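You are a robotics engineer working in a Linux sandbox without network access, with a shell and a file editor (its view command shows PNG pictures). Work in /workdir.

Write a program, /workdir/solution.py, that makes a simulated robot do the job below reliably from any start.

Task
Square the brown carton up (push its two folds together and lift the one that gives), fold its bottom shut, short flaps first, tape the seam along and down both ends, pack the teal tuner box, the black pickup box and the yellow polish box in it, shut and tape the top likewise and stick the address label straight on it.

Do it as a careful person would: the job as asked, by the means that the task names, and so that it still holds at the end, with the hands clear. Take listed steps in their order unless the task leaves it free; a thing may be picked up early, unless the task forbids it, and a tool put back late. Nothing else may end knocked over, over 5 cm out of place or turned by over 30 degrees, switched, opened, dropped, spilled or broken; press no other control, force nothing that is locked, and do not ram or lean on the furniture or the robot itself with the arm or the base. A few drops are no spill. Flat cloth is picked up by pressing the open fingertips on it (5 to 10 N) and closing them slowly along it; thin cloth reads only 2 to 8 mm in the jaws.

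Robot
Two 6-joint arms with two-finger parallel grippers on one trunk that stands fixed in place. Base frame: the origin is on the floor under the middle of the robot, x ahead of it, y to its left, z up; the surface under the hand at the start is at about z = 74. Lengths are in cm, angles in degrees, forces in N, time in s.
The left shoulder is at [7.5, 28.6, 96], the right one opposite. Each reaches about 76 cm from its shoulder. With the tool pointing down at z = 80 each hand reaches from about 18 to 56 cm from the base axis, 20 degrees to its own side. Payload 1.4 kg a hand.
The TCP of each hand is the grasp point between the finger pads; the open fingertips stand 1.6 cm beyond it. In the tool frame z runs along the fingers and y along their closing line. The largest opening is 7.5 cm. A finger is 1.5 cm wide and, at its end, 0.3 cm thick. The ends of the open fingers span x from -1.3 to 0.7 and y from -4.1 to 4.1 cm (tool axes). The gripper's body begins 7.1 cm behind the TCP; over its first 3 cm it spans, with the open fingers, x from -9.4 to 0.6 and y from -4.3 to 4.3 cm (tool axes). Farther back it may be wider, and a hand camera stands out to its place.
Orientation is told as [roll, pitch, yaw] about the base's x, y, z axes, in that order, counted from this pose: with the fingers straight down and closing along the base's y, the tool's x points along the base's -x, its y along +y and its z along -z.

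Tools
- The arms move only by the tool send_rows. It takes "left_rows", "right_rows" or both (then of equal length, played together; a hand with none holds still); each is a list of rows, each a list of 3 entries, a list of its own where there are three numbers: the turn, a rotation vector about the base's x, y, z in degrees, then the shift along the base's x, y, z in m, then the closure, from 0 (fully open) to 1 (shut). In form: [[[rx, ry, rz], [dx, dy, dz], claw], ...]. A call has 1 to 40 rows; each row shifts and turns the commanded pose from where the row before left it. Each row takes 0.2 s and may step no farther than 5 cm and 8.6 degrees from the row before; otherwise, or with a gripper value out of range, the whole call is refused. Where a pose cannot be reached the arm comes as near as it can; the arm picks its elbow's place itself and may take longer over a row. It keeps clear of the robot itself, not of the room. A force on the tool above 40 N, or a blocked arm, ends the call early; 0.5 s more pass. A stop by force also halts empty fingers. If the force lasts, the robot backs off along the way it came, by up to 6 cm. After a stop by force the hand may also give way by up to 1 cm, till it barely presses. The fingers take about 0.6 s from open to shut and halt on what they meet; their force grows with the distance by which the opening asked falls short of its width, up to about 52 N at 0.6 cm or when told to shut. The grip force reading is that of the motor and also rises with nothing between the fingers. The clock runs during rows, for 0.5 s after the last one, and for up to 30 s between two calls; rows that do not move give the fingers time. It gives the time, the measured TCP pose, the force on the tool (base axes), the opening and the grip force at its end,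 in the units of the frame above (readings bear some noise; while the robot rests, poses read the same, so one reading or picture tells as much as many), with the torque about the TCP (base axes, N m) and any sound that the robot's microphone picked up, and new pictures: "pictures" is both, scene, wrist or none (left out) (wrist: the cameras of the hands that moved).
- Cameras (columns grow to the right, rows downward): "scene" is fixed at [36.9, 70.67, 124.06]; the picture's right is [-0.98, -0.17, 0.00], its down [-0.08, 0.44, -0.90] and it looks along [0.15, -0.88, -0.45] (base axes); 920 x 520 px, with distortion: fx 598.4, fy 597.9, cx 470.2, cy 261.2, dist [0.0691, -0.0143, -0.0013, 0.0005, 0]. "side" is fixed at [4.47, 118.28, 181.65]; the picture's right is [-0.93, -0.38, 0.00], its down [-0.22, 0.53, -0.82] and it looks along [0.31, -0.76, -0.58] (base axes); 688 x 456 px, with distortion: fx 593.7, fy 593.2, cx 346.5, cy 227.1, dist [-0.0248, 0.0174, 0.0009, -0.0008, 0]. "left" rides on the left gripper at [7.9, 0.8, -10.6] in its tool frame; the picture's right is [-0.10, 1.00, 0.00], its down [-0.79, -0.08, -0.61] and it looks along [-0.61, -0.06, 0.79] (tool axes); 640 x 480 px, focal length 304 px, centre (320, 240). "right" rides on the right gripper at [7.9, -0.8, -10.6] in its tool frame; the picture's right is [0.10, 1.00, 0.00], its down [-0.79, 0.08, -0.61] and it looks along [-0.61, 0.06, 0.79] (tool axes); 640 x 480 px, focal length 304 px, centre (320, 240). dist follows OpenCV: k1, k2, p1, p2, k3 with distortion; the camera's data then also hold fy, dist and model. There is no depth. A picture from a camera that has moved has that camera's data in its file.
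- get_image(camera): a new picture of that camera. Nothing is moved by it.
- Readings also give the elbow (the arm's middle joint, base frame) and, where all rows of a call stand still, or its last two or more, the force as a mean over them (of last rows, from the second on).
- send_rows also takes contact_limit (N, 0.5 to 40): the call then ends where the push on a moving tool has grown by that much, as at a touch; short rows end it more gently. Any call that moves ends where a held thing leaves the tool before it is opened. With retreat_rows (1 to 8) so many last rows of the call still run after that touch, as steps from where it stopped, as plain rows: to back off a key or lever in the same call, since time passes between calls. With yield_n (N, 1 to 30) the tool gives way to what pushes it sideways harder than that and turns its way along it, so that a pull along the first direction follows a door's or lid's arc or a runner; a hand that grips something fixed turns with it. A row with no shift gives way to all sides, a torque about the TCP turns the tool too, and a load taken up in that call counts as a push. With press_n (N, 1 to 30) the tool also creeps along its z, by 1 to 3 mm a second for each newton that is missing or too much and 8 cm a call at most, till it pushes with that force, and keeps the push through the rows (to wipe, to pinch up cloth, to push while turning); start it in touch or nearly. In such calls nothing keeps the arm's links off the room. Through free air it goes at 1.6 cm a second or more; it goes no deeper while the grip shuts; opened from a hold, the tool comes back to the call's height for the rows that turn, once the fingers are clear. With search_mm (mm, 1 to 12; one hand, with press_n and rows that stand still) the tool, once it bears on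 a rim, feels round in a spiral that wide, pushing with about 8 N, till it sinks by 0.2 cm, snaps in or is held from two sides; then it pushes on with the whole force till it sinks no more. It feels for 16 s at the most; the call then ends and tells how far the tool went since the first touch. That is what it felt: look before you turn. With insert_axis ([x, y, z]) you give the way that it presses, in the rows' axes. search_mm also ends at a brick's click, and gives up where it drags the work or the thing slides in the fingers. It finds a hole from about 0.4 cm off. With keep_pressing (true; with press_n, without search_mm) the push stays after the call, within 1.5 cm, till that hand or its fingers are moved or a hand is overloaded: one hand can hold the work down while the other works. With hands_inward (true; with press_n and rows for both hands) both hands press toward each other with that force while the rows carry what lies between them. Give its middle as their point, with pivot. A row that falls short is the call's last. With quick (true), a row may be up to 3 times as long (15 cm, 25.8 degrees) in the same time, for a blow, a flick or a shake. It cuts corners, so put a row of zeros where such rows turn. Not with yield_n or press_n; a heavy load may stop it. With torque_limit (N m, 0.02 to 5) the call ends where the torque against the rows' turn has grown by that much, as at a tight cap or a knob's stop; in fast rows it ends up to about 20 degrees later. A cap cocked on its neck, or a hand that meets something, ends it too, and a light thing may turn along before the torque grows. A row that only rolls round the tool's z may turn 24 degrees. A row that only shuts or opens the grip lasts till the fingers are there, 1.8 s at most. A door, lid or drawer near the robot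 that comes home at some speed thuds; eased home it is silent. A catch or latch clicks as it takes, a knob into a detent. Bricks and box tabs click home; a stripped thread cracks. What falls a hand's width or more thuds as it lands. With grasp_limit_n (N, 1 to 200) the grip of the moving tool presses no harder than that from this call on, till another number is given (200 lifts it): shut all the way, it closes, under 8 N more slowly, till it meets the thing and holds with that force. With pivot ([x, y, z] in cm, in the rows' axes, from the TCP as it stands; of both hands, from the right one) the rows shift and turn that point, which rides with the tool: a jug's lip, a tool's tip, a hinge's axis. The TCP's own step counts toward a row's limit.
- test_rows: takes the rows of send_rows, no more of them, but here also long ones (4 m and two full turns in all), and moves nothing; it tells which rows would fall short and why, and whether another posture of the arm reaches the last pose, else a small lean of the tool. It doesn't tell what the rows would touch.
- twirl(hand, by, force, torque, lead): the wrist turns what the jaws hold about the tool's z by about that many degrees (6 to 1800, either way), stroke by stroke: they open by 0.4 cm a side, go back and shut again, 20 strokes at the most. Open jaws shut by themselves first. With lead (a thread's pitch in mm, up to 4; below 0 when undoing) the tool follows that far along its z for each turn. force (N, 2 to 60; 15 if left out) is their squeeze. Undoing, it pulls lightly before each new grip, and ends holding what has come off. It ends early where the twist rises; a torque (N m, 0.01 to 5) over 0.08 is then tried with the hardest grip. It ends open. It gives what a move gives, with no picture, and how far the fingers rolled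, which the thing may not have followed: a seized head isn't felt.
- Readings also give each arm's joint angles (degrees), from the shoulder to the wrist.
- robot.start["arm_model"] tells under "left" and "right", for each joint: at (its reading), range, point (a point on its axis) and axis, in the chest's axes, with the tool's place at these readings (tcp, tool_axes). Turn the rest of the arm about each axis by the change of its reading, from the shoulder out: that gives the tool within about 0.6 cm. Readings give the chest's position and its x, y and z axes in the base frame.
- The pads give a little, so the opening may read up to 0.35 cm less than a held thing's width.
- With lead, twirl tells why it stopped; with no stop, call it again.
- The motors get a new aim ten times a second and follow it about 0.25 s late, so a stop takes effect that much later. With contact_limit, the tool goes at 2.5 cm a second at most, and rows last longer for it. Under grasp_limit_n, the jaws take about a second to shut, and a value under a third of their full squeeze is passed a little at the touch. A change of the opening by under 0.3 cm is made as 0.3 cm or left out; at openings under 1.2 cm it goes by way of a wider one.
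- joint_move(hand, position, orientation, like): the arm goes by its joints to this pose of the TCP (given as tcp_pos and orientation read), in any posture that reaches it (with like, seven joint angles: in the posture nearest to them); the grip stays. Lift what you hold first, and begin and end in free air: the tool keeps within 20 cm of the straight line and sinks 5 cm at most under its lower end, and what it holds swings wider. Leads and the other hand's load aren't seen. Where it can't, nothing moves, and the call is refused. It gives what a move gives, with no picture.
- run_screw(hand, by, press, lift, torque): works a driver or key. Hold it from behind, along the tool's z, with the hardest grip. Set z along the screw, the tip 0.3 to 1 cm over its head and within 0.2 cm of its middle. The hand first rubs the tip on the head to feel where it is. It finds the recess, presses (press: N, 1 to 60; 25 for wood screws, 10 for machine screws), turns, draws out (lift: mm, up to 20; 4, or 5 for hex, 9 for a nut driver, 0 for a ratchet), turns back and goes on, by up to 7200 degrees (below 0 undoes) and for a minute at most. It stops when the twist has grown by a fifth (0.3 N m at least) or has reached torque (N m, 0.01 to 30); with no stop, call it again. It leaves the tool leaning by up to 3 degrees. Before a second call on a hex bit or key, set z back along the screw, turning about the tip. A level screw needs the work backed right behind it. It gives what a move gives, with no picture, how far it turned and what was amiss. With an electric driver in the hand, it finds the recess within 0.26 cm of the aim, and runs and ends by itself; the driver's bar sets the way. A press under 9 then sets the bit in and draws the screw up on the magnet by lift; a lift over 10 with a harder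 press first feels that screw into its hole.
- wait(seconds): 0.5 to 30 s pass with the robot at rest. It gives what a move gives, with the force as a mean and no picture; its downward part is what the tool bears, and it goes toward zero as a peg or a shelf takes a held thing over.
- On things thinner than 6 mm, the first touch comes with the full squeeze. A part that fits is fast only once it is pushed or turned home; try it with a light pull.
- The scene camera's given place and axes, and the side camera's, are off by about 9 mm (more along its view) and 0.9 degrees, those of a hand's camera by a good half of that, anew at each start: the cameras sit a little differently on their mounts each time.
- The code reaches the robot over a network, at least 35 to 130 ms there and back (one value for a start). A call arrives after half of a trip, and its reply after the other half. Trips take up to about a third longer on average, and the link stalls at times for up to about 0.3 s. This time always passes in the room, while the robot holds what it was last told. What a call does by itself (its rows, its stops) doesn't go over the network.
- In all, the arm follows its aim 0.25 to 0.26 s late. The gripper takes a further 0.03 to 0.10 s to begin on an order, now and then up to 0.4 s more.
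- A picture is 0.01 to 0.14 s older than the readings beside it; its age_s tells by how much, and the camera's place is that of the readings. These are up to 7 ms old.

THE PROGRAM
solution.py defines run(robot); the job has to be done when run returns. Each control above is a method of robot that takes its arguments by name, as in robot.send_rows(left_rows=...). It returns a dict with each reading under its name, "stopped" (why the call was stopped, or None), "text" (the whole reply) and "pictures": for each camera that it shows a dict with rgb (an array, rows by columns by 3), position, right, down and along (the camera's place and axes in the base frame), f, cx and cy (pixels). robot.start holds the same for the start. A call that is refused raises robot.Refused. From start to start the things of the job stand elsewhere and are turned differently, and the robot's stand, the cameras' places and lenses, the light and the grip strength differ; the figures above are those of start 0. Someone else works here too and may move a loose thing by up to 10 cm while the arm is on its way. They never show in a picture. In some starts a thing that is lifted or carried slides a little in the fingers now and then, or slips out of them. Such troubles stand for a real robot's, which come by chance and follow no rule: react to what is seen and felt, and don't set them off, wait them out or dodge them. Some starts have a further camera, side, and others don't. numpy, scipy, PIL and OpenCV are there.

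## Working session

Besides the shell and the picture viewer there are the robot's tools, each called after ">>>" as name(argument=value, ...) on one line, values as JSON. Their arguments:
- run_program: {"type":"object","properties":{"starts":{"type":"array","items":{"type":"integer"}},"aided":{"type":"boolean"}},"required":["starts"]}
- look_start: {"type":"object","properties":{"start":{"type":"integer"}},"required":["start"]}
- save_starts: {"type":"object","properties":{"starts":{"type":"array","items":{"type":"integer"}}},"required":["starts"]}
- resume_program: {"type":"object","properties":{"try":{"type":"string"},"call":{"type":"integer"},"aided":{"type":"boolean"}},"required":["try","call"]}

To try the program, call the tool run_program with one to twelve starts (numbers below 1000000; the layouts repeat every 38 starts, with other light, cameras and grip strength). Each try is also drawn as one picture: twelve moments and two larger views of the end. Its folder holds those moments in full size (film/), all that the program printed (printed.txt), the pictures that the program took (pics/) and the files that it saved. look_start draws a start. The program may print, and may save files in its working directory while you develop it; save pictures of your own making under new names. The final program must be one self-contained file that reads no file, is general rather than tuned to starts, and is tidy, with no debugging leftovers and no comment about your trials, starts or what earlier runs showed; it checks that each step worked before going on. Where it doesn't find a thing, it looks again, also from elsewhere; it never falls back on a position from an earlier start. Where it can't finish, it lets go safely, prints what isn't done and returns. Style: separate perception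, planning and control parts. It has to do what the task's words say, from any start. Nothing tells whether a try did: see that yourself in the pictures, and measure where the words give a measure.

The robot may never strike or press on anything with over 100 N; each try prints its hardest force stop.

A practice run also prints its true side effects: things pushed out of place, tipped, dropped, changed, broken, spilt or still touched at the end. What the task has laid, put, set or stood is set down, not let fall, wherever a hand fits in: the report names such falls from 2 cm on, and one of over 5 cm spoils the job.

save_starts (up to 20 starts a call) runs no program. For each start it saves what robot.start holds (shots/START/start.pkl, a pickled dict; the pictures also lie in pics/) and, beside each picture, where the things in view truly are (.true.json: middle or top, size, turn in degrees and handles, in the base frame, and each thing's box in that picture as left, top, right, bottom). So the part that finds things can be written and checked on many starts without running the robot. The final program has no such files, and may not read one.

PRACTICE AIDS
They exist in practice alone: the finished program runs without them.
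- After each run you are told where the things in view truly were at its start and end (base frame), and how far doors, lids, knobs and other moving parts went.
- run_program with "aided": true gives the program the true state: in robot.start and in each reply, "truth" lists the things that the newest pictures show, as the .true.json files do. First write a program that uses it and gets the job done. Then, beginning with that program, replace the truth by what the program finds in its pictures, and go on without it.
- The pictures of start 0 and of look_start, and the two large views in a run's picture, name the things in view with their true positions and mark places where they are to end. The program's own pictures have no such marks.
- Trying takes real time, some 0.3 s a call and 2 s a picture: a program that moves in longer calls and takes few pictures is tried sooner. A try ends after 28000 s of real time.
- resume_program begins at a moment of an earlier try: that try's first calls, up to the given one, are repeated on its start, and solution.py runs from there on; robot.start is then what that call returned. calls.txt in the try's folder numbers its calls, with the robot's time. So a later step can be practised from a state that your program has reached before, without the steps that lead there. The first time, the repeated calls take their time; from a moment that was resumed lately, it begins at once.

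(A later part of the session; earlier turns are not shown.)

```bash
cd /workdir; cat src/f_plan.py src/f2_boxes.py
```

```text
# ---------------------------------------------------------------- planning: room for the arms

JOINT_STIFFNESS = vec(330, 380, 400, 18, 11.5, 11.5)
JOINT_GIVE = np.degrees(1 / JOINT_STIFFNESS) + GEAR_GIVE
BODY = [Block(Pose((-1, 0, 86)), (37.6, 120, 8.4)), Block(Pose((0, 0, 100)), (12, 12, 120))]
WAY_LOW, WAY_HIGH = vec(-90, -50, 30, -85, 6, -114), vec(130, 114, 171, 85, 174, 114)


class Trouble(Exception):
    """A step could not be done."""


class Halted(Trouble):
    """An arm was stopped, or lost what it held."""


class Aim:
    """Where a tool is to be, with what force one of its points is to push there, and how wide its jaws stand."""

    def __init__(self, pose, push=(0, 0, 0), point=FINGERTIP, gap=None):
        self.pose, self.push, self.point, self.gap = pose, np.array(push, float), np.array(point, float), gap

    @classmethod
    def at(cls, place, axes, point=FINGERTIP, push=(0, 0, 0), gap=None):
        return cls(Pose(place - axes @ point, axes), push, point, gap)

    @property
    def place(self):
        return self.pose(self.point)

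    def changed(self, **parts):
        return Aim(**{**vars(self), **parts})

    def away(self, shift):
        """The same aim, shifted and pushing on nothing."""
        return self.changed(pose=self.pose.shifted(shift), push=(0, 0, 0))

    def closed_on_point(self, gap):
        """The same aim with the jaws narrower, the finger that has its point staying in place."""
        return Aim.at(self.place, self.pose.R, self.point - Y * np.sign(self.point[1]) * (self.gap - gap) / 2, self.push, gap)

    def toward(self, other, s):
        def between(a, b):
            return a + s * (b - a)

        gap = other.gap if self.gap is None or other.gap is None else between(self.gap, other.gap)
        return Aim.at(between(self.place, other.place), self.pose.toward(other.pose, s).R, between(self.point, other.point),
                      between(self.push, other.push), gap)

    def posture(self, hand, load=None):
        return Posture(hand, inverse(hand, self.pose), self.gap or 0.0, load)

    def margin(self, hand):
        """Degrees by which the joints stay inside their ranges, also with what they have to be commanded on for the push."""
        margin = joint_margin(hand, self.pose)
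        if margin < 0 or not self.push.any():
            return margin
        q = inverse(hand, self.pose)
        q = q + joint_torques(hand, q, self.push, self.place) * JOINT_GIVE
        return min(margin, (q - JOINT_LOW).min() + 3, (JOINT_HIGH - q).min() + 3)


class Room:
    """The obstacles round the arms, and free ways between them."""

    def __init__(self):
        self.blocks = {"table": [Block(Pose((60, 0, TABLE_Z - 20)), (200, 200, 40))]}
        self.random = np.random.default_rng(0)

    def put(self, name, pose):
        self.blocks[name] = [block.on(pose) for block in THINGS[name].blocks]

    def having(self, name, blocks):
        """Another room, in which one thing takes up other blocks."""
        room = Room()
        room.blocks = {**self.blocks, name: blocks}
        return room

    def bound(self, table, leaflet, gun):
        """Notes the wall at the table's right end, the instruction board, and the other work that lies beyond the tape gun."""
        near, right, _ = table.corners()[0]
        beyond = Pose((near + 33, gun.p[1] + 59, TABLE_Z))
        self.blocks["surroundings"] = [Block(Pose((50, right - 21, 100)), (200, 40, 200)), Block(beyond, (66, 100, 8)),
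                                       Block(leaflet @ LEAFLET.pose @ Pose(X * 3), LEAFLET.size + X * 6),
                                       Block(beyond @ LEAFLET.pose @ Pose(X * 3), (6, 100, 30))]

    def obstacles(self, ignore=()):
        return [block for name, blocks in self.blocks.items() if name not in ignore for block in blocks]

    def space(self, points, ignore=()):
        """Least distance of some points from what stands on and about the table."""
        return float(min(block.distances(points).min() for block in self.obstacles(("table", *ignore)) + BODY))

    def clearance(self, posture, other=None, ignore=(), touched=()):
        """Least distance of an arm from the obstacles, itself and the other arm. Fingertips may meet touched blocks."""
        points, radii = posture.outline[:, :3], posture.outline[:, 3]
        gaps = [(block.distances(points) - radii).min() for block in self.obstacles(ignore)]
        body = min((block.distances(points) - radii).min() for block in BODY)
        gaps.append(min(body + 1.0, 8 * body + 1.0))
        for block in touched:
            distances = block.distances(points) - radii
            distances[:len(FINGER_TAPER)] = np.where(FINGER_TAPER > 10, 10, distances[:len(FINGER_TAPER)] * FINGER_TAPER)
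            gaps.append(distances.min())
        gaps.append(ball_gap(posture.front, posture.upper_arm) - 1.5)
        if other is not None:
            gaps.append(ball_gap(posture.bulk, other.bulk))
        return float(min(gaps))

    def ease(self, hand, aim, other=None, load=None, ignore=(), touched=()):
        """How well an arm takes an aim: its clearance in cm, or less where a joint nears its end."""
        reach = aim.margin(hand) / 5
        if reach < 0.6:
            return reach - 5
        room = self.clearance(aim.posture(hand, load), other, ignore, touched)
        return min(reach, room, 3.0) + 0.05 * min(reach, 7.0) + 0.05 * min(room, 6.0)

    def rank(self, hand, options, others=None, load=None, ignore=(), touched=None, least=0.8, enough=4.0):
        """Of options (penalty, aims in a list or in named stages) the one that the arm takes with most ease: that ease and its aims."""
        best, chosen = -math.inf, (-math.inf, None)
        for penalty, stages in options:
            worst, aims = enough, sum(stages.values(), []) if isinstance(stages, dict) else stages
            for k in sorted(range(len(aims)), key=lambda k: -abs(2 * k - len(aims))):
                if worst - penalty <= best or worst < least:
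                    break
                other = others[k] if isinstance(others, list) else others
                worst = min(worst, self.ease(hand, aims[k], other, load, ignore, touched[k] if touched else ()))
            if worst - penalty > best and worst >= least:
                best, chosen = worst - penalty, (worst, stages)
        return chosen

    def choose(self, hand, options, *others, **conditions):
        aims = self.rank(hand, options, *others, **conditions)[1]
        if aims is None:
            raise Trouble(f"the {hand} hand has no room to work")
        return aims

    def route(self, hand, start, goal, gap, other=None, load=None, ignore=()):
        """Joint angles of the corners of a free way from start to goal; it keeps a margin, less so near its ends."""
        def room_at(q):
            return self.clearance(Posture(hand, q, gap, load), other, ignore)

        def free(a, b, margin):
            count = int(np.abs(b - a).max() / 3) + 1
            for k in sorted(range(1, count + 1), key=lambda k: -(k & -k)):
                q = a + (b - a) * k / count
                if room_at(q) < min([margin] + [have + margin / 30 * np.abs(q - end).max() for end, have in ends]):
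                    return False
            return True

        ends = [(q, room_at(q) - 0.2) for q in (start, goal)]
        for margin in (2.5, 1.4, 0.6):
            way = self.explore(hand, start, goal, functools.partial(free, margin=margin))
            if way:
                return way
        raise Trouble(f"no free way for the {hand} arm")

    def explore(self, hand, start, goal, free):
        """Grows a tree of free steps from each end till they meet."""
        if free(start, goal):
            return [goal]
        trees = [[(start, None)], [(goal, None)]]
        for attempt in range(1000):
            tree, facing = trees[attempt % 2], trees[1 - attempt % 2]
            if attempt % 4 < 2:
                node = tree[self.random.integers(len(tree))]
                target = inverse(hand, forward(hand, node[0]).shifted(self.random.normal((0, 0, 5), 4)))
            else:
                target = start + (goal - start) * self.random.random() + self.random.normal(size=6) * (15 + attempt / 20)
                node = min(tree, key=lambda item: np.linalg.norm(item[0] - target))
                target = node[0] + (target - node[0]) * self.random.choice((0.3, 1.0))
            if (np.clip(target, WAY_LOW, WAY_HIGH) != target).any() or not free(node[0], target):
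                continue
            tree.append((target, node))
            nearest = min(facing, key=lambda item: np.linalg.norm(item[0] - target))
            if free(target, nearest[0]):
                way = self.branch(tree[-1])[::-1] + self.branch(nearest)
                return self.shortened(way[::-1] if attempt % 2 else way, free)[1:]
        return None

    @staticmethod
    def branch(node):
        return [node[0]] + (Room.branch(node[1]) if node[1] else [])

    @staticmethod
    def shortened(way, free):
        for _ in range(5):
            k = 1
            while k < len(way) - 1:
                nearer = (2 * way[k] + way[k - 1] + way[k + 1]) / 4
                if free(way[k - 1], way[k + 1]):
                    del way[k]
                    continue
                if free(way[k - 1], nearer) and free(nearer, way[k + 1]):
                    way[k] = nearer
                k += 1
        return way


# ---------------------------------------------------------------- planning: the boxes and the label

BERTHS = {"teal tuner box": (3.9, 0.0, (12, 17, 22)), "black pickup box": (-3.8, 0.0, (12, 17, 22)),
          "yellow polish box": (-3.2, 3.5, (6, 11))}
FLOOR = 2 * CARD - SHUT_HEIGHT
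BOX_PLAY = 1.7


def box_grasps(size):
    """Poses of the tool in a box's frame, with its jaws across the box and its fingers leaning from the camera's side."""
    for lean, along in itertools.product((0, 10, 20, 30, 40), (0, -1.5, 1.5, -3)):
        yield abs(lean - 15) / 100 + abs(along) / 8, Pose((along, 0, size[2] / 2 - 1.1), tool_axes(turn(Y, -lean) @ -Z, -X))


def berth_options(carton, name, grasp):
    """Ways to lower a box into the carton and to draw the open hand out. The hand leans away from the near wall."""
    (across, height, rolls), size = BERTHS[name], BOXES[name]
    side = np.sign(across)
    for along, roll, rise in itertools.product((1.5, 3, 4.2, 0), rolls, (0, 10, 20)):
        if abs(along) + size[0] / 2 > WALL_HALF[0] - 1:
            continue
        edge = vec(along, across - side * size[1] / 2, FLOOR + height)
        berth = Pose((along, across, FLOOR + height + size[2] / 2)).turned(X, side * roll, edge)
        over = Pose((along / 2, across / 3, OPEN_HEIGHT + size[2] / 2 + 2), turn(Y, -rise))
        rim = Pose((along, across / 3, OPEN_HEIGHT - 4), turn(Y, -rise / 2))
        clear = berth.shifted(berth.R[:, 2] * (6 - height))
        way = [Aim(carton.pose @ pose @ grasp, gap=size[1]) for pose in (over, rim, clear, berth.toward(clear, 0.3), berth)]
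        yield rise / 100 + roll / 60, way + [aim.changed(gap=size[1] + 1.0) for aim in way[::-1]]


def pick_options(box, grasp):
    """Ways to come down round a box; the hand may roll a little against it."""
    for half, roll in itertools.product((0, 180), (0, -10, 10, -20, 20)):
        pose = box.pose @ Pose((0, 0, abs(roll) / 40), turn(Z, half) @ turn(X, roll)) @ grasp
        around = Aim(pose, gap=min(FULL_GAP, box.size[1] + BOX_PLAY + abs(roll) / 20))
        yield abs(roll) / 12, [around.away(pose.R @ grasp.R.T @ Z * 5), around, around.changed(gap=box.size[1]).away(Z * 7)]


def plan_packing(room, carton, name, pose, other):
    """A grasp on a box, and the right hand's aims that pick it up and that put it into the carton."""
    box = Block(pose, BOXES[name])
    beside = [block for near in BOXES if near != name for block in room.blocks.get(near, ())]
    best, plan = -math.inf, None
    for penalty, grasp in sorted(box_grasps(box.size), key=lambda option: option[0]):
        if 1.2 - penalty <= best:
            break
        conditions = dict(least=max(0.1, best + penalty), enough=1.2)
        ease, pick = room.rank("right", pick_options(box, grasp), other, ignore=(*BOXES, "table"), touched=[beside] * 3, **conditions)
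        if pick:
            more, berth = room.rank("right", berth_options(carton, name, grasp), other, ignore=[CARTON], touched=[carton.blocks()] * 10, **conditions)
            if berth:
                best, plan = min(ease, more) - penalty, (grasp, pick, berth)
    if plan is None:
        raise Trouble(f"the hand has no room to take the {name}")
    return plan


def box_balls(size):
    return np.array([(x * (size[0] / 2 - 1.6), y * (size[1] / 2 - 1.6), 0, size[2] / 2 + 0.3) for x in np.linspace(-1, 1, 4) for y in (-1, 1)])


LABEL_HOLD = vec(-LABEL_SIZE[0] / 2 + 1.0, 0.0, 0.0)
PAD = vec(0.0, 0.0, 0.6)


def label_grasp(pitch, camera, swing=0):
    """The tool's pose in the label's frame, whose x leads from the free end along it. The jaws stand one over the other."""
    axes = turn(Y, pitch) @ turn(Z, swing) @ tool_axes(X, camera * Y)
    return Pose(LABEL_HOLD - axes @ PAD, axes)


def peel_options(label, camera, swing):
    """Ways to take the label by its free end and draw it off the feeder."""
    for pitch in (10, 20, 30):
        around = Aim(label @ label_grasp(pitch, camera, swing), point=PAD, gap=2.4)
        along, held = label.R[:, 0], around.changed(gap=0.0)
        yield pitch / 40, [around.away(-around.pose.R[:, 2] * 4), around, held.away(Z * 1.5 - along * 2), held.away(Z * 8 - along * 6)]


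def lay_options(spot, camera, swing):
    """Ways to lower the label on a spot, far end first, and to draw the jaws off it."""
    reach = LABEL_SIZE[0] / 2 - LABEL_HOLD[0] - 0.1
    for pitch in (24, 30, 36):
        aims = []
        for height, share in ((9.5, 0.0), (6.0, 0.0), (3.5, 0.3), (2.8 * math.sin(math.radians(pitch)) + 0.3, 1.0)):
            back = reach - math.sqrt(reach ** 2 - min(height, 6.0) ** 2)
            aims.append(Aim(spot @ label_grasp(20 + share * (pitch - 20), camera, swing).shifted(vec(back, 0, height)), point=PAD, gap=0.0))
        ajar = aims[-1].changed(gap=1.0)
        yield pitch / 60, aims + [ajar, ajar.away(spot.R @ vec(-3, 0, 0.6)), ajar.away(spot.R @ vec(-6, 0, 5))]


def dab_options(spot, places, force=7.0):
    """Ways for the shut left hand to press on places of a spot, three aims for each."""
    for lean, azimuth, twist in itertools.product((10, 20, 30), range(-90, 91, 30), range(0, 360, 45)):
        axes = spot.R @ turn(Z, azimuth) @ turn(Y, lean) @ turn(Z, twist) @ TOOL_DOWN
        corner = vec(-0.3 - np.sign(round(axes[2, 0], 3)), 0, 1.6)
        down = [Aim.at(spot(*place, 0), axes, corner, -Z * force, 0.0) for place in places]
        yield lean / 40 + (corner[0] < 0) / 2, [aim for dab in down for aim in (dab.away(Z * 1.2), dab, dab.away(Z * 1.2))]


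LABEL_OFFSET = 3.2
LABEL_BALLS = np.array([(x, y, -drop, 2.0) for x, drop in ((-1, 0.5), (3.5, 2.5)) for y in (-2, 2)])
DAB_ROWS = [[(x, y) for y in (0, -2.6, 2.6)] for x in (4.4, 1.5, -1.5, -4.4)]


def plan_label(room, carton, label, other):
    """The right hand's grasp on the label, its aims for peeling it, and the spot on one long flap where it is to lie."""
    best, plan, lid = -math.inf, None, [[carton.hull(SHUT_HEIGHT)]] * 7
    for camera, swing in itertools.product((1, -1), (0, -20, 20, -40, 40)):
        ease, peel = room.rank("right", peel_options(label, camera, swing), other, ignore=[LABEL], enough=2.0)
        for half, side in itertools.product((0, 180), (1, -1)) if peel else ():
            spot = carton.pose @ Pose((0, side * LABEL_OFFSET, SHUT_HEIGHT), turn(Z, half))
            more = room.rank("right", lay_options(spot, camera, swing), ignore=[CARTON], touched=lid, least=0.2, enough=2.0)[0]
            if min(ease, more) - abs(swing) / 25 > best:
                best, plan = min(ease, more) - abs(swing) / 25, ((camera, swing), peel, spot)
    if plan is None:
        raise Trouble("the hand has no room to take it")
    return plan


def plan_laying(room, carton, spot, style):
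    """The right hand's aims that lay the label, and the left hand's that press its far half on meanwhile."""
    lay = room.choose("right", lay_options(spot, *style), ignore=[CARTON], touched=[[carton.hull(SHUT_HEIGHT)]] * 7, least=0.2)
    holder = Sweep([aim.posture("right") for aim in lay[3:]])
    return lay, room.choose("left", dab_options(spot, [row[0] for row in DAB_ROWS[:2]]), holder, ignore=[CARTON])
```

```bash
cd /workdir; cat src/g_ctl.py src/g_eyes.py
```

```text
# ---------------------------------------------------------------- control: moving the arms

OTHER = {"left": "right", "right": "left"}
JOINT_LAG = vec(0.07, 0.12, 0.08, 0.33, 0.27, 0.32)
JOINT_DROOP = vec(-0.07, 0.13, -0.02, -0.04, -0.05, -0.05)


class Arms:
    """Moves both arms in true coordinates, by way of their models."""

    def __init__(self, robot, room):
        self.robot, self.room, self.reply = robot, room, robot.start
        self.models = {hand: ArmModel(hand) for hand in SIDE}
        self.opening = {hand: self.gap(hand) for hand in SIDE}
        self.load = {hand: None for hand in SIDE}
        self.weight = {hand: (0.0, FINGERTIP) for hand in SIDE}
        self.command, self.aim, self.trim, self.lag, self.sounds = {}, {}, {}, {}, []
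        for hand in SIDE:
            self.rebase(hand)

    def rebase(self, hand):
        """Takes the place where an arm stands as its command."""
        self.command[hand] = Pose(self.reply[hand + "_tcp_pos"], from_rpy(self.reply[hand + "_orientation"]))
        self.trim[hand], self.lag[hand] = np.zeros(6), np.zeros(6)
        self.aim[hand] = Aim(self.pose(hand), gap=self.opening[hand])

    def recalibrate(self, models):
        self.models = models
        for hand in SIDE:
            self.aim[hand] = Aim(self.pose(hand), gap=self.opening[hand])

    def readings(self, hand):
        return np.delete(np.array(self.reply[hand + "_joint angles"], float), 2)

    def angles(self, hand):
        """The readings, less what the gears give under the tool's load."""
        q = self.readings(hand)
        if not (self.weight[hand][0] or hand in self.aim and self.aim[hand].push.any()):
            return q
        own = weight_torques(hand, q)
        borne = np.radians(inverse(hand, self.command[hand]) - q - self.lag[hand] + JOINT_DROOP) * JOINT_STIFFNESS
        return q + gear_errors(own - borne) - gear_errors(own)

    def pose(self, hand):
        return self.models[hand].tool(self.angles(hand))

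    def gap(self, hand):
        return float(self.reply[hand + "_finger_gap"])

    def force(self, hand):
        return np.array(self.reply[hand + "_force"], float)

    def posture(self, hand):
        return Posture(hand, inverse(hand, self.pose(hand)), self.gap(hand), self.load[hand])

    def carrying(self, hand, q):
        weight, middle = self.weight[hand]
        return joint_torques(hand, q, Z * weight, forward(hand, q)(middle))

    def commands_for(self, hand, track):
        """The poses to command so that the soft, rubbing joints follow a list of aims."""
        commands, last = [self.command[hand]], self.models[hand].readings(self.aim[hand].pose)
        for aim in track:
            q = self.models[hand].readings(aim.pose)
            self.lag[hand], last = np.clip(self.lag[hand] + q - last, -JOINT_LAG, JOINT_LAG), q
            torques = joint_torques(hand, q, aim.push, forward(hand, q)(aim.point)) + self.carrying(hand, q)
            q = q + torques * JOINT_GIVE + self.lag[hand] + self.trim[hand] - JOINT_DROOP
            commands.append(forward(hand, np.clip(q, JOINT_LOW + 0.7, JOINT_HIGH - 0.7)))
        return commands

    def send(self, rows, options):
        """Returns whether all the rows ran."""
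        try:
            self.reply = self.robot.send_rows(**rows, **options)
        except self.robot.Refused:
            return False
        self.sounds += (self.reply.get("heard") or "").replace(",", " ").split()
        return not self.reply["stopped"] and "out of reach" not in self.reply["text"]

    def play(self, tracks, **options):
        """Plays lists of aims, one aim a row."""
        commands = {hand: self.commands_for(hand, track) for hand, track in tracks.items()}
        rows = {hand: [] for hand in tracks}
        for k in range(len(next(iter(tracks.values())))):
            steps = {hand: (poses[k + 1].p - poses[k].p, rotvec(poses[k + 1].R @ poses[k].R.T)) for hand, poses in commands.items()}
            parts = int(max(max(np.linalg.norm(shift) / 4.8, np.linalg.norm(spin) / 8.3) for shift, spin in steps.values())) + 1
            for hand, (shift, spin) in steps.items():
                if tracks[hand][k].gap is not None:
                    self.opening[hand] = tracks[hand][k].gap
                claw = float(np.clip(1 - self.opening[hand] / FULL_GAP, 0, 1))
                rows[hand] += [[(spin / parts).tolist(), (shift / parts / 100).tolist(), claw]] * parts
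        count = len(next(iter(rows.values())))
        calls = math.ceil(count / 40)
        for k in range(calls):
            part = slice(k * count // calls, (k + 1) * count // calls)
            if not self.send({hand + "_rows": rows[hand][part] for hand in rows}, options):
                for hand in tracks:
                    self.opening[hand] = FULL_GAP * (1 - rows[hand][part][0][2])
                    self.rebase(hand)
                raise Halted(f"the {' or '.join(tracks)} arm was stopped")
        for hand, track in tracks.items():
            self.command[hand], self.aim[hand] = commands[hand][-1], track[-1].changed(gap=self.opening[hand])

    def move(self, goals, pace=2.5, rest=0, **options):
        """Moves along straight lines through a pose or aim, or a list of them, for each hand; pace is in cm a row."""
        goals = {hand: [g if isinstance(g, Aim) else Aim(g) for g in (goal if isinstance(goal, list) else [goal])]
                 for hand, goal in goals.items()}
        tracks = {hand: [self.aim[hand]] for hand in goals}
        for k in range(max(map(len, goals.values()))):
            legs = {hand: (tracks[hand][-1], aims[min(k, len(aims) - 1)]) for hand, aims in goals.items()}
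            length = max(max(a.pose.gap(b.pose)[0], a.pose.gap(b.pose)[1] / 3, np.linalg.norm(a.push - b.push) / 5)
                         for a, b in legs.values())
            count = max(1, math.ceil(length / pace))
            for hand, (a, b) in legs.items():
                tracks[hand] += [a.toward(b, (n + 1) / count) for n in range(count)]
        self.play({hand: track[1:] + track[-1:] * rest for hand, track in tracks.items()}, **options)

    def grip(self, hand, gap, **options):
        self.play({hand: [self.aim[hand].changed(gap=gap)] * 2}, **options)

    def withdraw(self, hand, distance):
        """Draws a hand back along its fingers."""
        aim = self.aim[hand]
        self.move({hand: aim.away(-aim.pose.R[:, 2] * distance)}, 2.0)

    def travel(self, hand, goal, ignore=(), pace=4.0):
        """Takes one arm to an aim by a free way."""
        if joint_margin(hand, goal.pose) < 1:
            raise Trouble(f"a place is out of the {hand} arm's reach")
        way = [inverse(hand, self.aim[hand].pose)]
        way += self.room.route(hand, way[0], inverse(hand, goal.pose), max(self.gap(hand), goal.gap or 0),
                               self.posture(OTHER[hand]), self.load[hand], ignore)
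        track = []
        for a, b in zip(way, way[1:]):
            shift, spin = forward(hand, a).gap(forward(hand, b))
            count = math.ceil(max(shift * 1.1, spin / 1.9, np.abs(b - a).max() / 2) / pace + 0.01)
            track += [Aim(forward(hand, a + (b - a) * (n + 1) / count)) for n in range(count)]
        track[len(track) // 3:] = [aim.changed(gap=goal.gap) for aim in track[len(track) // 3:]]
        self.trim[hand] = np.zeros(6)
        self.play({hand: track + [goal]})

    def unload(self, hand):
        self.load[hand], self.weight[hand] = None, (0.0, FINGERTIP)

    def come_off(self, hand):
        """Draws a hand out of whatever it is at. It lets go first, unless it carries something."""
        if self.gap(hand) < 1.0:
            self.unload(hand)
        with contextlib.suppress(Halted):
            self.relax(hand)
        with contextlib.suppress(Halted):
            if self.load[hand] is None and self.opening[hand] < self.gap(hand) - 0.1:
                self.grip(hand, min(FULL_GAP, self.gap(hand) + 2.0))
        aim, other = self.aim[hand], self.posture(OTHER[hand])
        ways = [unit(Z * up - aim.pose.R[:, 2] * back) for up, back in ((1, 1), (0.3, 1), (1, 0), (1, -0.5), (0, 1))]
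        goals = [aim.away(way * distance) for distance in (8, 4) for way in ways]
        for goal in sorted(goals, key=lambda goal: -min(1.5, self.room.ease(hand, goal, other, self.load[hand], [CARTON])))[:3]:
            with contextlib.suppress(Halted):
                return self.move({hand: goal}, 1.5)

    def place(self, hand):
        return self.pose(hand)(self.aim[hand].point)

    def miss(self, hand):
        return self.place(hand) - self.aim[hand].place

    def relax(self, hand):
        """Stops a hand's push, where it is."""
        self.move({hand: self.aim[hand].away(self.miss(hand))}, 1.0)

    def strain(self, hand):
        q = self.readings(hand)
        carried = np.degrees(self.carrying(hand, q) / JOINT_STIFFNESS)
        return inverse(hand, self.command[hand]) - q - carried - self.trim[hand] - self.lag[hand] + JOINT_DROOP

    def felt(self, hand):
        """The force with which the tool pushes, from how far the joints give way."""
        q = self.readings(hand)
        give = [np.degrees(joint_torques(hand, q, axis, forward(hand, q)(self.aim[hand].point)) / JOINT_STIFFNESS) for axis in (X, Y, Z)]
        return np.linalg.lstsq((np.array(give) / JOINT_LAG).T, self.strain(hand) / JOINT_LAG, rcond=None)[0]

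    def stray(self, hand):
        """By how much a hand misses its aim, other than along its push."""
        miss, push = self.miss(hand), self.aim[hand].push
        return miss - push * (push @ miss) / max(push @ push, 1e-6)

    def settle(self, *hands, within=0.15):
        """Makes up for what is left of the joints' friction and of a load's weight."""
        for _ in range(3):
            off = [hand for hand in hands if np.linalg.norm(self.stray(hand)) > within]
            if not off:
                return
            for hand in off:
                goal = self.aim[hand].pose.shifted(self.miss(hand) - self.stray(hand))
                self.trim[hand] = np.clip(self.trim[hand] + 0.7 * (inverse(hand, goal) - inverse(hand, self.pose(hand))), -4, 4)
            self.play({hand: [self.aim[hand]] for hand in off})

    def look(self, hand, slack=9):
        picture = self.robot.get_image(camera=hand)["pictures"][hand]
        in_the_way = np.vstack([self.posture(OTHER[hand]).bulk, self.posture(hand).upper_arm])
        return View(hand, picture, self.angles(hand), self.gap(hand), self.models[hand], in_the_way, slack)


# ---------------------------------------------------------------- control: looking

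SURVEY = ((34, -30, 100, -10, -5, 40), (36, -28, 104, -30, 15, 70), (48, -12, 98, 10, -25, 60), (28, -6, 90, -30, -15, 80),
          (42, -4, 96, 0, -45, 15), (44, -26, 98, 0, -35, -10), (34, -12, 104, 0, -18, 0), (32, -2, 96, 10, -20, -55),
          (34, 0, 108, 20, 10, -65), (36, -24, 90, 30, 15, -90), (32, -28, 106, 20, 0, -90), (42, -22, 106, 10, -20, -40))
UNSEEN = [Block(Pose((60, 0, TABLE_Z + 4)), (200, 200, 10)), Block(Pose((50, -62, 100)), (200, 40, 200)),
          Block(Pose((50, 0, TABLE_Z), turn(Y, 24)) @ Pose((10, 0, 14)), (20, 200, 30))]
SIGHT = unit(vec(0, -0.3, 1))


def mirrored(hand, x, y, z, roll, pitch, yaw, gap=None):
    """An aim that is given for the right hand, for either hand."""
    s = -SIDE[hand]
    return Aim(Pose((x, s * y, z), from_rpy((s * roll, pitch, s * yaw))), gap=gap)


REST = {hand: mirrored(hand, 30, -32, 104, 0, -20, 0) for hand in SIDE}


def sight_options(hand, mount, target, distance, heading, drop, gap, here):
    """Ways to get a target into the free part of the hand's picture, seen about along a heading and from a height angle."""
    upright = tool_axes(SIGHT, X).T
    for swing, more, roll, back in itertools.product((0, -20, 20, -40, 40, -60, 60), (0, 12, -12, 25), range(-90, 91, 30), (0, 5)):
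        way = turn(Z, heading + swing) @ turn(Y, drop + more) @ X
        axes = tool_axes(way, turn(Z, heading + swing) @ Y) @ turn(Z, roll) @ upright
        pose = Pose(target - way * (distance + back), axes) @ mount.inv()
        yield abs(swing) / 50 + abs(more) / 25 + back / 10 + here.gap(pose)[1] / 200, [Aim(pose, gap=gap)]


class Eyes:
    """Takes pictures with the hands' cameras and keeps track of where the things are."""

    def __init__(self, arms):
        self.arms, self.room = arms, arms.room
        self.places, self.views = {}, []
        self.table = self.carton = self.frame = self.flaps = None

    def survey(self):
        """Looks over the table from many sides, learns the arms' errors from the pictures and finds the things."""
        arms, views = self.arms, []
        self.room.blocks["surroundings"] = UNSEEN
        for hand in SIDE:
            arms.travel(hand, REST[hand])
        for hand in SIDE:
            for spot in SURVEY:
                arms.travel(hand, mirrored(hand, *spot, FULL_GAP))
                views.append(arms.look(hand, slack=31))
            arms.travel(hand, REST[hand])
        arms.recalibrate(calibrate(views, match_features(views)))
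        self.table = find_table(views)
        for name, thing in THINGS.items():
            self.note(name, find(thing, views, self.table) or self.seek(name))
        self.room.bound(self.table, find_leaflet(views, self.table), self.places[GUN])

    def note(self, name, pose):
        self.places[name] = pose
        self.room.put(name, pose)
        return pose

    def forget(self, name):
        self.places.pop(name, None)
        self.room.blocks.pop(name, None)

    def screens(self, *shown):
        return self.room.obstacles(("table", "surroundings", *shown))

    def look_at(self, hand, target, distance, heading=None, drop=52):
        """A view of a place; unless a heading is given, from the hand's own side."""
        arms = self.arms
        heading = Pose(R=tool_axes(Z, target - arm_base(hand))).yaw if heading is None else heading
        options = sight_options(hand, arms.models[hand].mount, target, distance, heading, drop, arms.opening[hand], arms.pose(hand))
        aims = self.room.choose(hand, sorted(options, key=lambda option: option[0]), arms.posture(OTHER[hand]), arms.load[hand], least=2.0, enough=2.6)
        arms.travel(hand, aims[0])
        return arms.look(hand)

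    def seek(self, name):
        """Looks over the whole table for a thing, with whichever hands are free to."""
        views = []
        hands = sorted(SIDE, key=lambda hand: (hand == "left") != (name == GUN))
        for hand in (hand for hand in hands if self.arms.aim[hand].push @ Z > -1):
            for x, y in ((35, 32), (55, 28), (45, 5), (30, 12)):
                try:
                    views.append(self.look_at(hand, vec(x, SIDE[hand] * y, TABLE_Z), 34))
                except Trouble:
                    continue
            self.arms.travel(hand, REST[hand])
            pose = find(THINGS[name], views, self.table, self.screens(name)) if views else None
            if pose:
                return pose
        raise Trouble(f"the {name} is not to be seen")

    def locate(self, name, views):
        """Where a thing lies now: near where it was, as some views show, or else wherever further looks find it."""
        thing, last = THINGS[name], self.places[name]
        fit = Fit(thing.shape, views, self.screens(name))
        pose = fit.search(last, 1, 5)
        if fit.agreement(pose)[0] > 1.25 * SOUND_FIT:
            return self.note(name, pose)
        hand = views[0].hand
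        wider = [self.look_at(hand, last.p, 32, heading) for heading in (None, 60 * SIDE[hand])]
        return self.note(name, find(thing, views + wider, self.table, self.screens(name)) or self.seek(name))

    def stays(self, name, *hands):
        """Whether a thing still lies where it was, as the hands see it from where they are."""
        last, before = self.places[name], [self.arms.aim[hand] for hand in hands]
        shift, spin = last.gap(self.locate(name, [self.arms.look(hand) for hand in hands]))
        if shift > 0.9 or spin > 4:
            return False
        self.note(name, last)
        for hand, aim in zip(hands, before):
            if aim is not self.arms.aim[hand]:
                self.arms.travel(hand, aim)
        return True

    def refresh(self, name, hand):
        """Looks at a thing that a hand has just let go of."""
        self.locate(name, [self.arms.look(hand)])

    def grasp_on(self, name, hand, grasp):
        """The pose of the tool in the frame of a thing that it holds, about by a given grasp."""
        fit, tool = Fit(THINGS[name].shape, [self.arms.look(hand)]), self.arms.pose(hand)
        pose = fit.search(tool @ grasp.inv(), 2, 8)
        return pose.inv() @ tool if fit.agreement(pose)[0] > SOUND_FIT else grasp

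    def inspect(self, forms, guess, hands=tuple(SIDE)):
        """Looks at the opened carton, which has one of some forms and is about on a level frame."""
        middle, views = forms[0][0](guess).pose.p, []
        for distance, heading, reach, swing in ((36, 50, 3, 10), (42, 10, 12, 40)):
            views += [self.look_at(hand, middle, distance, -SIDE[hand] * heading) for hand in hands]
            frame, carton, flaps, agreement = fit_carton(forms, guess, views, self.screens(CARTON), reach, swing)
            if agreement > SOUND_CARTON:
                self.frame, self.flaps, self.views = frame, flaps, views
                return self.expect(carton, flap_height(flaps[1].min()))
        raise Trouble("the carton is not as it should be")

    def expect(self, carton, above=OPEN_HEIGHT):
        self.places.pop(CARTON, None)
        self.carton, self.room.blocks[CARTON] = carton, [carton.hull(above)]
        return carton

    def tube(self, middle):
        """The opened carton, which lies about over a level frame."""
        self.expect(lying(middle))
        return self.inspect(LYING_FORMS, middle)

    def standing(self, *states, hands=tuple(SIDE)):
        """The carton, which stands about where it was expected, with its flaps about in one of some states."""
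        below, highest = self.carton.below, min(np.hstack(state).min() for state in states)
        self.expect(self.carton, flap_height(highest))
        return self.inspect([form for state in states for form in standing_forms(below, state)], self.carton.ground, hands)

    def tape(self):
        """For each place on the tape's track, whether there is tape on it."""
        carton = self.standing(SHUT, HALF_SHUT)
        taped = np.max([tape_contrasts(carton, view) for view in self.views], axis=0) > TAPE_CONTRAST
        for hand, swing, drop in (("right", 20, 45), ("left", -130, 45), ("right", -5, 25), ("left", -155, 25)):
            if not (taped[:8] if hand == "right" else taped[-8:]).all():
                with contextlib.suppress(Trouble):
                    view = self.look_at(hand, carton.pose(9 * SIDE[hand], 0, 3), 26, carton.pose.yaw + swing, drop)
                    taped |= tape_contrasts(carton, view) > TAPE_CONTRAST
        return taped

    def label(self):
        """Where the label lies on the shut carton, or None."""
        lid = self.carton.pose @ Pose(Z * SHUT_HEIGHT)
        views = []
        for hand in SIDE:
            views.append(self.look_at(hand, lid.p, 28, drop=65))
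            fit = Fit(label_shape(), views)
            pose = fit.search(lid, 6, 20)
            if min(fit.agreement(pose)) > SOUND_LABEL:
                return pose
            self.arms.travel(hand, REST[hand])
        return None
```

```bash
cd /workdir; cat src/f2_flaps.py src/f2_gun.py
```

```text
# ---------------------------------------------------------------- planning: folding the flaps

CREASE_TORQUE = (31.0, 46.0)
NEARLY_SQUARE = 5
SPAN_OFFSET = 2.4
HOLD_FORCE = 15.0
HOLD_REACH = 6.7
PINCHED_UP_TO = 45
AJAR = 2.0


def crease_force(axis, angle, reach):
    return CREASE_TORQUE[axis] / reach * np.interp(angle, (0, 11, 60), (0, 1, 0.8))


def squared(carton, angle):
    """The carton, as its short flaps force it square when they are folded in by an angle."""
    return Carton(carton.pose, carton.shear * np.interp(angle, (10, 40), (1, 0)), carton.below)


def fold_options(carton, axis, side, stations, offsets):
    """Ways to fold a flap with the pad of the outer finger; stations are (angle, reach from the hinge, gap)."""
    upright = squared(carton, 25).flap(axis, side, 0)
    across, out = upright.R[:, 0], upright.R[:, 2]
    tilts = [(tilt, fade) for tilt in range(-48, 49, 12) for fade in (0, 0.004)[:1 + (abs(tilt) > 20)]]
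    for offset, camera, (tilt, fade), lean, growth in itertools.product(offsets, (1, -1), tilts, (0, 12, 24, 36), (0, 0.15, 0.3)):
        aims = []
        for angle, reach, gap in stations:
            flap = squared(carton, angle).flap(axis, side, angle)
            axes = turn(across, lean + growth * angle) @ turn(out, tilt * (1 - fade * angle)) @ tool_axes(-Z, camera * across)
            outer = np.sign(axes[:, 1] @ out)
            corner = vec(-0.3 - np.sign(round(axes[2, 0], 3)), outer * (gap / 2 + 0.25 * (lean + (1 + growth) * angle > 90)), 1.6)
            push = -flap.R[:, 2] * crease_force(axis, angle, reach)
            place = flap(0, reach, CARD / 2) + carton.pose.R[:, 1 - axis] * offset
            aims.append(Aim.at(place, axes, corner, push, gap))
        beside = aims[0].away(out * (aims[0].gap / 2 - 0.5))
        yield lean / 60 + growth / 2 + abs(tilt) / 150 + abs(offset - offsets[0]) / 10, [beside.away(Z * 3.5), beside] + aims


def span_aim(carton, angle, load=1.0):
    """The open left hand with one fingertip on the left short flap; at 90 degrees the other meets the right one."""
    flap = squared(carton, 90).flap(0, 1, angle)
    side = carton.pose.R[:, 1]
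    axes = turn(carton.pose.R[:, 0], -28) @ tool_axes(-Z, side)
    corner = vec(0.7, FULL_GAP / 2, 1.6)
    reach = WALL_HALF[0] - FULL_GAP / 2
    return Aim.at(flap(SPAN_OFFSET, reach, CARD / 2), axes, corner, -flap.R[:, 2] * load * crease_force(0, angle, reach), FULL_GAP)


def far_flap_angles(start):
    return [max(angle, min(start, PINCHED_UP_TO)) for angle in (0, 18, 35, PINCHED_UP_TO, PINCHED_UP_TO + 3, 60, 73, 86)]


def pinch_options(carton, start):
    """Ways for the right hand to take the far long flap by its corner, turn it, and push it on with the jaws ajar."""
    seam = carton.pose.R[:, 0]
    for tilt in range(50, 76, 5):
        aims = []
        for angle in far_flap_angles(start):
            flap, held = carton.flap(1, -1, angle), carton.flap(1, -1, min(angle, PINCHED_UP_TO))
            axes = turn(held.R[:, 2], tilt) @ tool_axes(-held.R[:, 1], -seam)
            if angle <= PINCHED_UP_TO:
                aims.append(Aim.at(flap(0, 6.6, 0) - seam * 9.4, axes, vec(-0.3, 0, 0.3), -Z * max(0, angle - 20) / 3.5, 0.0))
            else:
                pad = vec(0.7, np.sign(axes[:, 1] @ held.R[:, 2]) * AJAR / 2, 1.6)
                push = -unit(flap.R[:, 2] + Z / 2) * (crease_force(1, angle, 6.2) + (angle - 40) / 15)
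                aims.append(Aim.at(flap(0, 6.2, CARD / 2) - seam * 8.2, axes, pad, push, AJAR))
        around = aims[0].changed(gap=3.0)
        yield abs(tilt - 60) / 20, [around.away(-around.pose.R[:, 2] * 4.5), around] + aims


def pressing_aim(carton, axes, along, across, height, force):
    """A shut hand's aim that presses its lowest corner on the shut flaps, or stands over them."""
    corner = vec(-0.3 - np.sign(axes[2, 0]), -0.25 * np.sign(axes[2, 1]), 1.6)
    return Aim.at(carton.pose(along, across, SHUT_HEIGHT + height), axes, corner, -Z * force, 0.0)


def holding_aim(carton, along, lean, stagger, angles, force):
    """The open right hand with a fingertip on each long flap, the far one farther along the seam by stagger."""
    near, far = (carton.flap(1, side, angle)(0, HOLD_REACH, CARD / 2) + carton.pose.R[:, 0] * (along - side * stagger / 2)
                 for side, angle in zip((1, -1), angles))
    closing = unit(near - far)
    axes = turn(closing, -lean) @ tool_axes(-Z, np.cross(Z, closing))
    return Aim.at((near + far) / 2, axes, vec(0.7, 0, 1.6), -Z * force, min(FULL_GAP, np.linalg.norm(near - far)) if force else FULL_GAP)


def hold_stations(far):
    """How far the hand has turned, the angles of the near and the far flap, and the force, while both are pressed down."""
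    return (0, (48, np.clip(far, 28, 48)), 0.0), (0, (62, 54), 4.0), (0.4, (77, 73), 9.0), (1, (90, 90), HOLD_FORCE)


def hold_options(carton, stations):
    """Ways to press both long flaps down together; the hand turns as they sink, to keep its arm beside the seam."""
    for along, lean, stagger in itertools.product((5, 3, 7, 1), (42, 34, 48), (3.0, 3.8)):
        aims = [holding_aim(carton, along, lean, stagger * share, angles, force) for share, angles, force in stations]
        yield abs(along - 5) / 8 + abs(stagger - 3) / 2 + abs(lean - 42) / 30, [aims[0].away(Z * 4)] + aims + [aims[-1].away(Z * 1.5)]


def aside_options(carton, lifted):
    """Ways for that hand to make way for the roller and press on the far flap, beside the seam."""
    for along, way, lean, twist in itertools.product((2, -1, -4), (240, 255), (20, 30, 40), (-30, 0, 30, 60, 90)):
        axes = carton.pose.R @ turn(Z, way) @ turn(Y, lean) @ turn(Z, twist) @ TOOL_DOWN
        over, down = (pressing_aim(carton, axes, along, -5.2, *station) for station in ((1.5, 0), (0, HOLD_FORCE)))
        yield (lean + abs(twist - 30) / 6) / 60 + abs(along - 2) / 6, [lifted.toward(over, 0.5), over, down]


def plan_short_flaps(room, carton):
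    """The aims with which the left and the right hand fold the short flaps in."""
    stations = {"left": [(angle, 6.4, 4.0) for angle in (0, 20, 40, 60, 75, 75, 75)],
                "right": [(0, 6.6, 3.8), (20, 6.6, 3.8), (40, 6.6, 3.8), (60, 6.4, 3.8), (78, 6.1, 3.8), (90, 5.3, 1.5), (102, 4.6, 1.5)]}
    touched = {hand: [squared(carton, angle).blocks(max(20, angle)) for angle, _, _ in some[:1] * 2 + some] for hand, some in stations.items()}
    offsets = [2.5, 1.5, 3.5] if carton.shear <= NEARLY_SQUARE else [1.5, 0.5, 2.5]
    left = room.choose("left", fold_options(carton, 0, 1, stations["left"], offsets[:2]), ignore=[CARTON], touched=touched["left"])
    others = [aim.posture("left") for aim in left[:-1] + [span_aim(carton, 92)]]
    right = room.choose("right", fold_options(carton, 0, -1, stations["right"], offsets), others, ignore=[CARTON], touched=touched["right"])
    return left, right


def plan_far_flap(room, carton, start, left):
    """The right hand's aims at the far long flap: near it, about it, and at each of its angles. The last come with the near flap down."""
    angles = [start] * 2 + far_flap_angles(start)
    touched = [carton.blocks(92, (-4, angle))[:-1] if angle <= PINCHED_UP_TO else [] for angle in angles]
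    others = [left if angle <= PINCHED_UP_TO else None for angle in angles]
    return room.choose("right", pinch_options(carton, start), others, ignore=[CARTON], touched=touched, enough=2.5)


def plan_near_flap(room, carton, far):
    """The left hand's aims that push the near long flap down while the right hand holds the far one, and keep it down after."""
    stations = [(angle, reach, 4.5) for angle, reach in ((0, 6.9), (12, 7.0), (24, 7.0), (38, 7.0), (56, 6.8), (74, 6.5), (91, 6.2))]
    touched = [carton.blocks(92, (max(20, angle), PINCHED_UP_TO)) for angle, _, _ in stations[:1] * 2 + stations]
    right = [aim.posture("right") for aim in far]
    options = fold_options(carton, 1, 1, stations, [-1, 1, 3])
    return room.choose("left", options, right[:1] * 8 + [Sweep(right)], ignore=[CARTON], touched=touched, enough=2.0)


# ---------------------------------------------------------------- planning: the tape gun

def handle_grasp(along, pitch, camera):
    """The tool's pose in the gun's frame, with the hand's camera toward the nose (1) or the handle's end (-1)."""
    return Pose((along, HANDLE_Y, -0.5), tool_axes(turn(Y, -pitch) @ -Z, X * camera))


TAPE_FORCE = 8.0
GUN_TILT = 7.0
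TAPING_GRASP = handle_grasp(-6.0, 0, 1)
PARKS = [Pose((x, y, TABLE_Z + GUN_WIDTH / 2), turn(Z, heading)) @ Pose(-ROLL)
         for x, y, heading in itertools.product(range(32, 41, 2), range(22, 33, 2), (25, 32, 39, 46, 53))]


def gun_load(grasp):
    return placed(GUN_BALLS, grasp.inv())


def swing_poses(start, goal, count=6):
    """Poses of the lying gun on the way from one pose to another, turning about its roll."""
    hub = Pose(ROLL)
    return [(start @ hub).toward(goal @ hub, k / (count - 1)) @ hub.inv() for k in range(count)]


def swing_options(poses):
    for along, pitch in itertools.product((-7.5, -9.0, -10.5), (20, 10, 0, -10, -20, -30)):
        aims = [Aim(pose @ handle_grasp(along, pitch, -1), gap=0.0) for pose in poses]
        first, last = aims[0].changed(gap=6.0), aims[-1].changed(gap=6.0)
        yield abs(pitch) / 40 + abs(along + 9) / 10, [first.away(Z * 6), first] + aims + [last, last.away(Z * 6)]


def plan_swing(room, start, goals, other):
    """The left hand's aims that drag the lying gun to the first of some poses that it can be brought to."""
    for goal in goals:
        poses = swing_poses(start, goal)
        if min(room.space(pose(GUN_BALLS[:, :3]), [GUN]) for pose in poses[1:]) < 2.0:
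            continue
        touched = [[block.on(pose) for block in GUN_BLOCKS[:2]] for pose in poses[:1] * 2 + poses + poses[-1:] * 2]
        aims = room.rank("left", swing_options(poses), other, ignore=(GUN, "table"), touched=touched, least=0.1, enough=2.0)[1]
        if aims:
            return aims, goal
    raise Trouble("there is no room to turn the tape gun")


def taking_aims(gun, grasp=TAPING_GRASP):
    around = Aim(gun @ grasp, gap=6.0)
    return [around.away(Z * 6), around]


def taking_ease(room, gun):
    return min(room.ease("left", aim, ignore=(GUN, "table")) for aim in taking_aims(gun))


def park_worth(room, table, gun):
    """How well the gun lies on the table, clear of other things, and to hand for taping."""
    place = min(room.space(gun(GUN_BALLS[:, :3]), [GUN]) - 2.1, -table.distances(gun(GUN_MIDDLE) - Z * 10) - 1.5)
    return place if place < 0 else min(place, taking_ease(room, gun))


def plan_parks(room, table):
    """The poses in which the gun may lie for the left hand to take it up for taping, the best first."""
    return sorted(PARKS, key=lambda gun: np.linalg.norm(gun(ROLL)[:2] - (36, 28)) / 30 - park_worth(room, table, gun))[:12]


def gun_on(carton, along, height, handle, tilt):
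    """The gun with its roller at a place over the seam, its handle raised by an angle from the way it goes and tilted to the left."""
    nose = turn(Y, -handle) @ -X
    axes = carton.pose.R @ turn(X, -tilt) @ np.column_stack([nose, np.cross(Y, nose), Y])
    return Pose(carton.pose(along, 0, height) - axes @ ROLLER, axes)


def roller_aim(carton, grasp, along, height, handle, ahead=0.0, up=0.0):
    """The left hand's aim that puts the roller at a place over the seam and presses it ahead and up.
    Beside the right wall the gun leans away from the other arm."""
    gun = gun_on(carton, along, height, handle, np.interp(along, (-10, -1), (GUN_TILT, 0)))
    return Aim(gun @ grasp, carton.pose.R @ vec(ahead, 0, up), grasp.inv()(ROLLER), 0.0)


def taping_strokes(carton, grasp=TAPING_GRASP):
    """The aims of the strokes that lay the tape up the right wall, along the seam and down the left wall, and cut it."""
    end, top, press = WALL_HALF[0] + CARD / 2 + ROLLER_RADIUS, SHUT_HEIGHT + ROLLER_RADIUS, TAPE_FORCE
    strokes = {"near": [(-end - 3, 0.6, 88), (-end - 0.6, 0.6, 88)],
               "start": [(-end, 0.6, 88, press)],
               "up": [(-end, 0.2, 88, press), (-end, 4.4, 88, press)],
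               "over": [(-end - 0.4, 4.4, 88), (-end - 0.4, top + 1.5, 88), (-9.7, top + 1.2, 88)],
               "land": [(-9.7, top, 88), (-9.7, top, 88, 0, -press)],
               "on": [(-6.8, top, 86, 0, -press - 1)],
               "along": [(-1, top, 68, 0, -press - 1), (5, top, 52, 0, -press), (9.9, top, 42, 0, -press)],
               "beyond": [(9.9, top + 0.7, 42), (end + 0.9, top + 0.7, 38), (end + 0.8, 4.2, 36)],
               "meet": [(end, 4.2, 36), (end, 4.2, 36, -press)],
               "down": [(end, 0.3, 36, -press)],
               "cut": [(end, -0.7, 38, -4), (end, -0.7, 58, -4), (end + 3, -0.2, 52)],
               "cut again": [(end + 0.5, 0.3, 46), (end, 0.3, 46, -5), (end, 0.3, 62, -5), (end + 3, 0.3, 52)]}
    return {name: [roller_aim(carton, grasp, *station) for station in stations] for name, stations in strokes.items()}


def plan_hold(room, carton, far):
    """The right hand's aims that hold the flaps down and those that make way, clear of the left hand's strokes with the gun."""
    strokes = taping_strokes(carton)
    if min(aim.margin("left") for aims in strokes.values() for aim in aims) < 3:
        raise Trouble("the carton stands where it cannot be taped")
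    early, late = (Sweep([aim.posture("left", gun_load(TAPING_GRASP)) for name in names for aim in strokes[name]])
                   for names in (("near", "up", "over", "on"), ("along", "beyond", "down", "cut")))
    waiting, conditions = strokes["on"][-1].posture("left", gun_load(TAPING_GRASP)), dict(ignore=[CARTON], least=0.5, enough=3.0)
    stations = hold_stations(far)
    touched = [carton.blocks(90, np.add(angles, 8)) for _, angles, _ in stations[:1] + stations + stations[-1:]]
    hold = room.choose("right", hold_options(carton, stations), [None] * len(stations) + [early, waiting], touched=touched, **conditions)
    return hold[:-1], hold[-1:] + room.choose("right", aside_options(carton, hold[-1]), [waiting, waiting, late], **conditions)


WORK_PLACES = ((41, 2, 38), (43.5, -1, 38), (41, -1, 38), (43.5, 2, 41), (41, 5, 39), (43.5, -4, 36), (38.5, 2, 43), (38.5, 5, 43))


def plan_work_place(room, table):
    """The level frame at which the carton is folded and taped: well on the table, with room to take the gun and for its strokes."""
    def worth(frame):
        cartons = [standing(frame, below) for below in (OPEN_HEIGHT, SHUT_HEIGHT)]
        aims = [aim for carton in cartons for stroke in taping_strokes(carton).values() for aim in stroke]
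        then = room.having(CARTON, [cartons[0].hull(SHUT_HEIGHT)])
        return min(min(room.clearance(aim.posture("left", gun_load(TAPING_GRASP)), ignore=(GUN, CARTON, "table")) for aim in aims),
                   room.space(outline(cartons[0].hull()), [CARTON]) - 1, -table.distances(frame.p - Z * 19) - 8.5,
                   max(park_worth(then, table, gun) for gun in PARKS) + 0.5, 2.0)

    return max((Pose((x, y, TABLE_Z), turn(Z, heading)) for x, y, heading in WORK_PLACES), key=worth)
```

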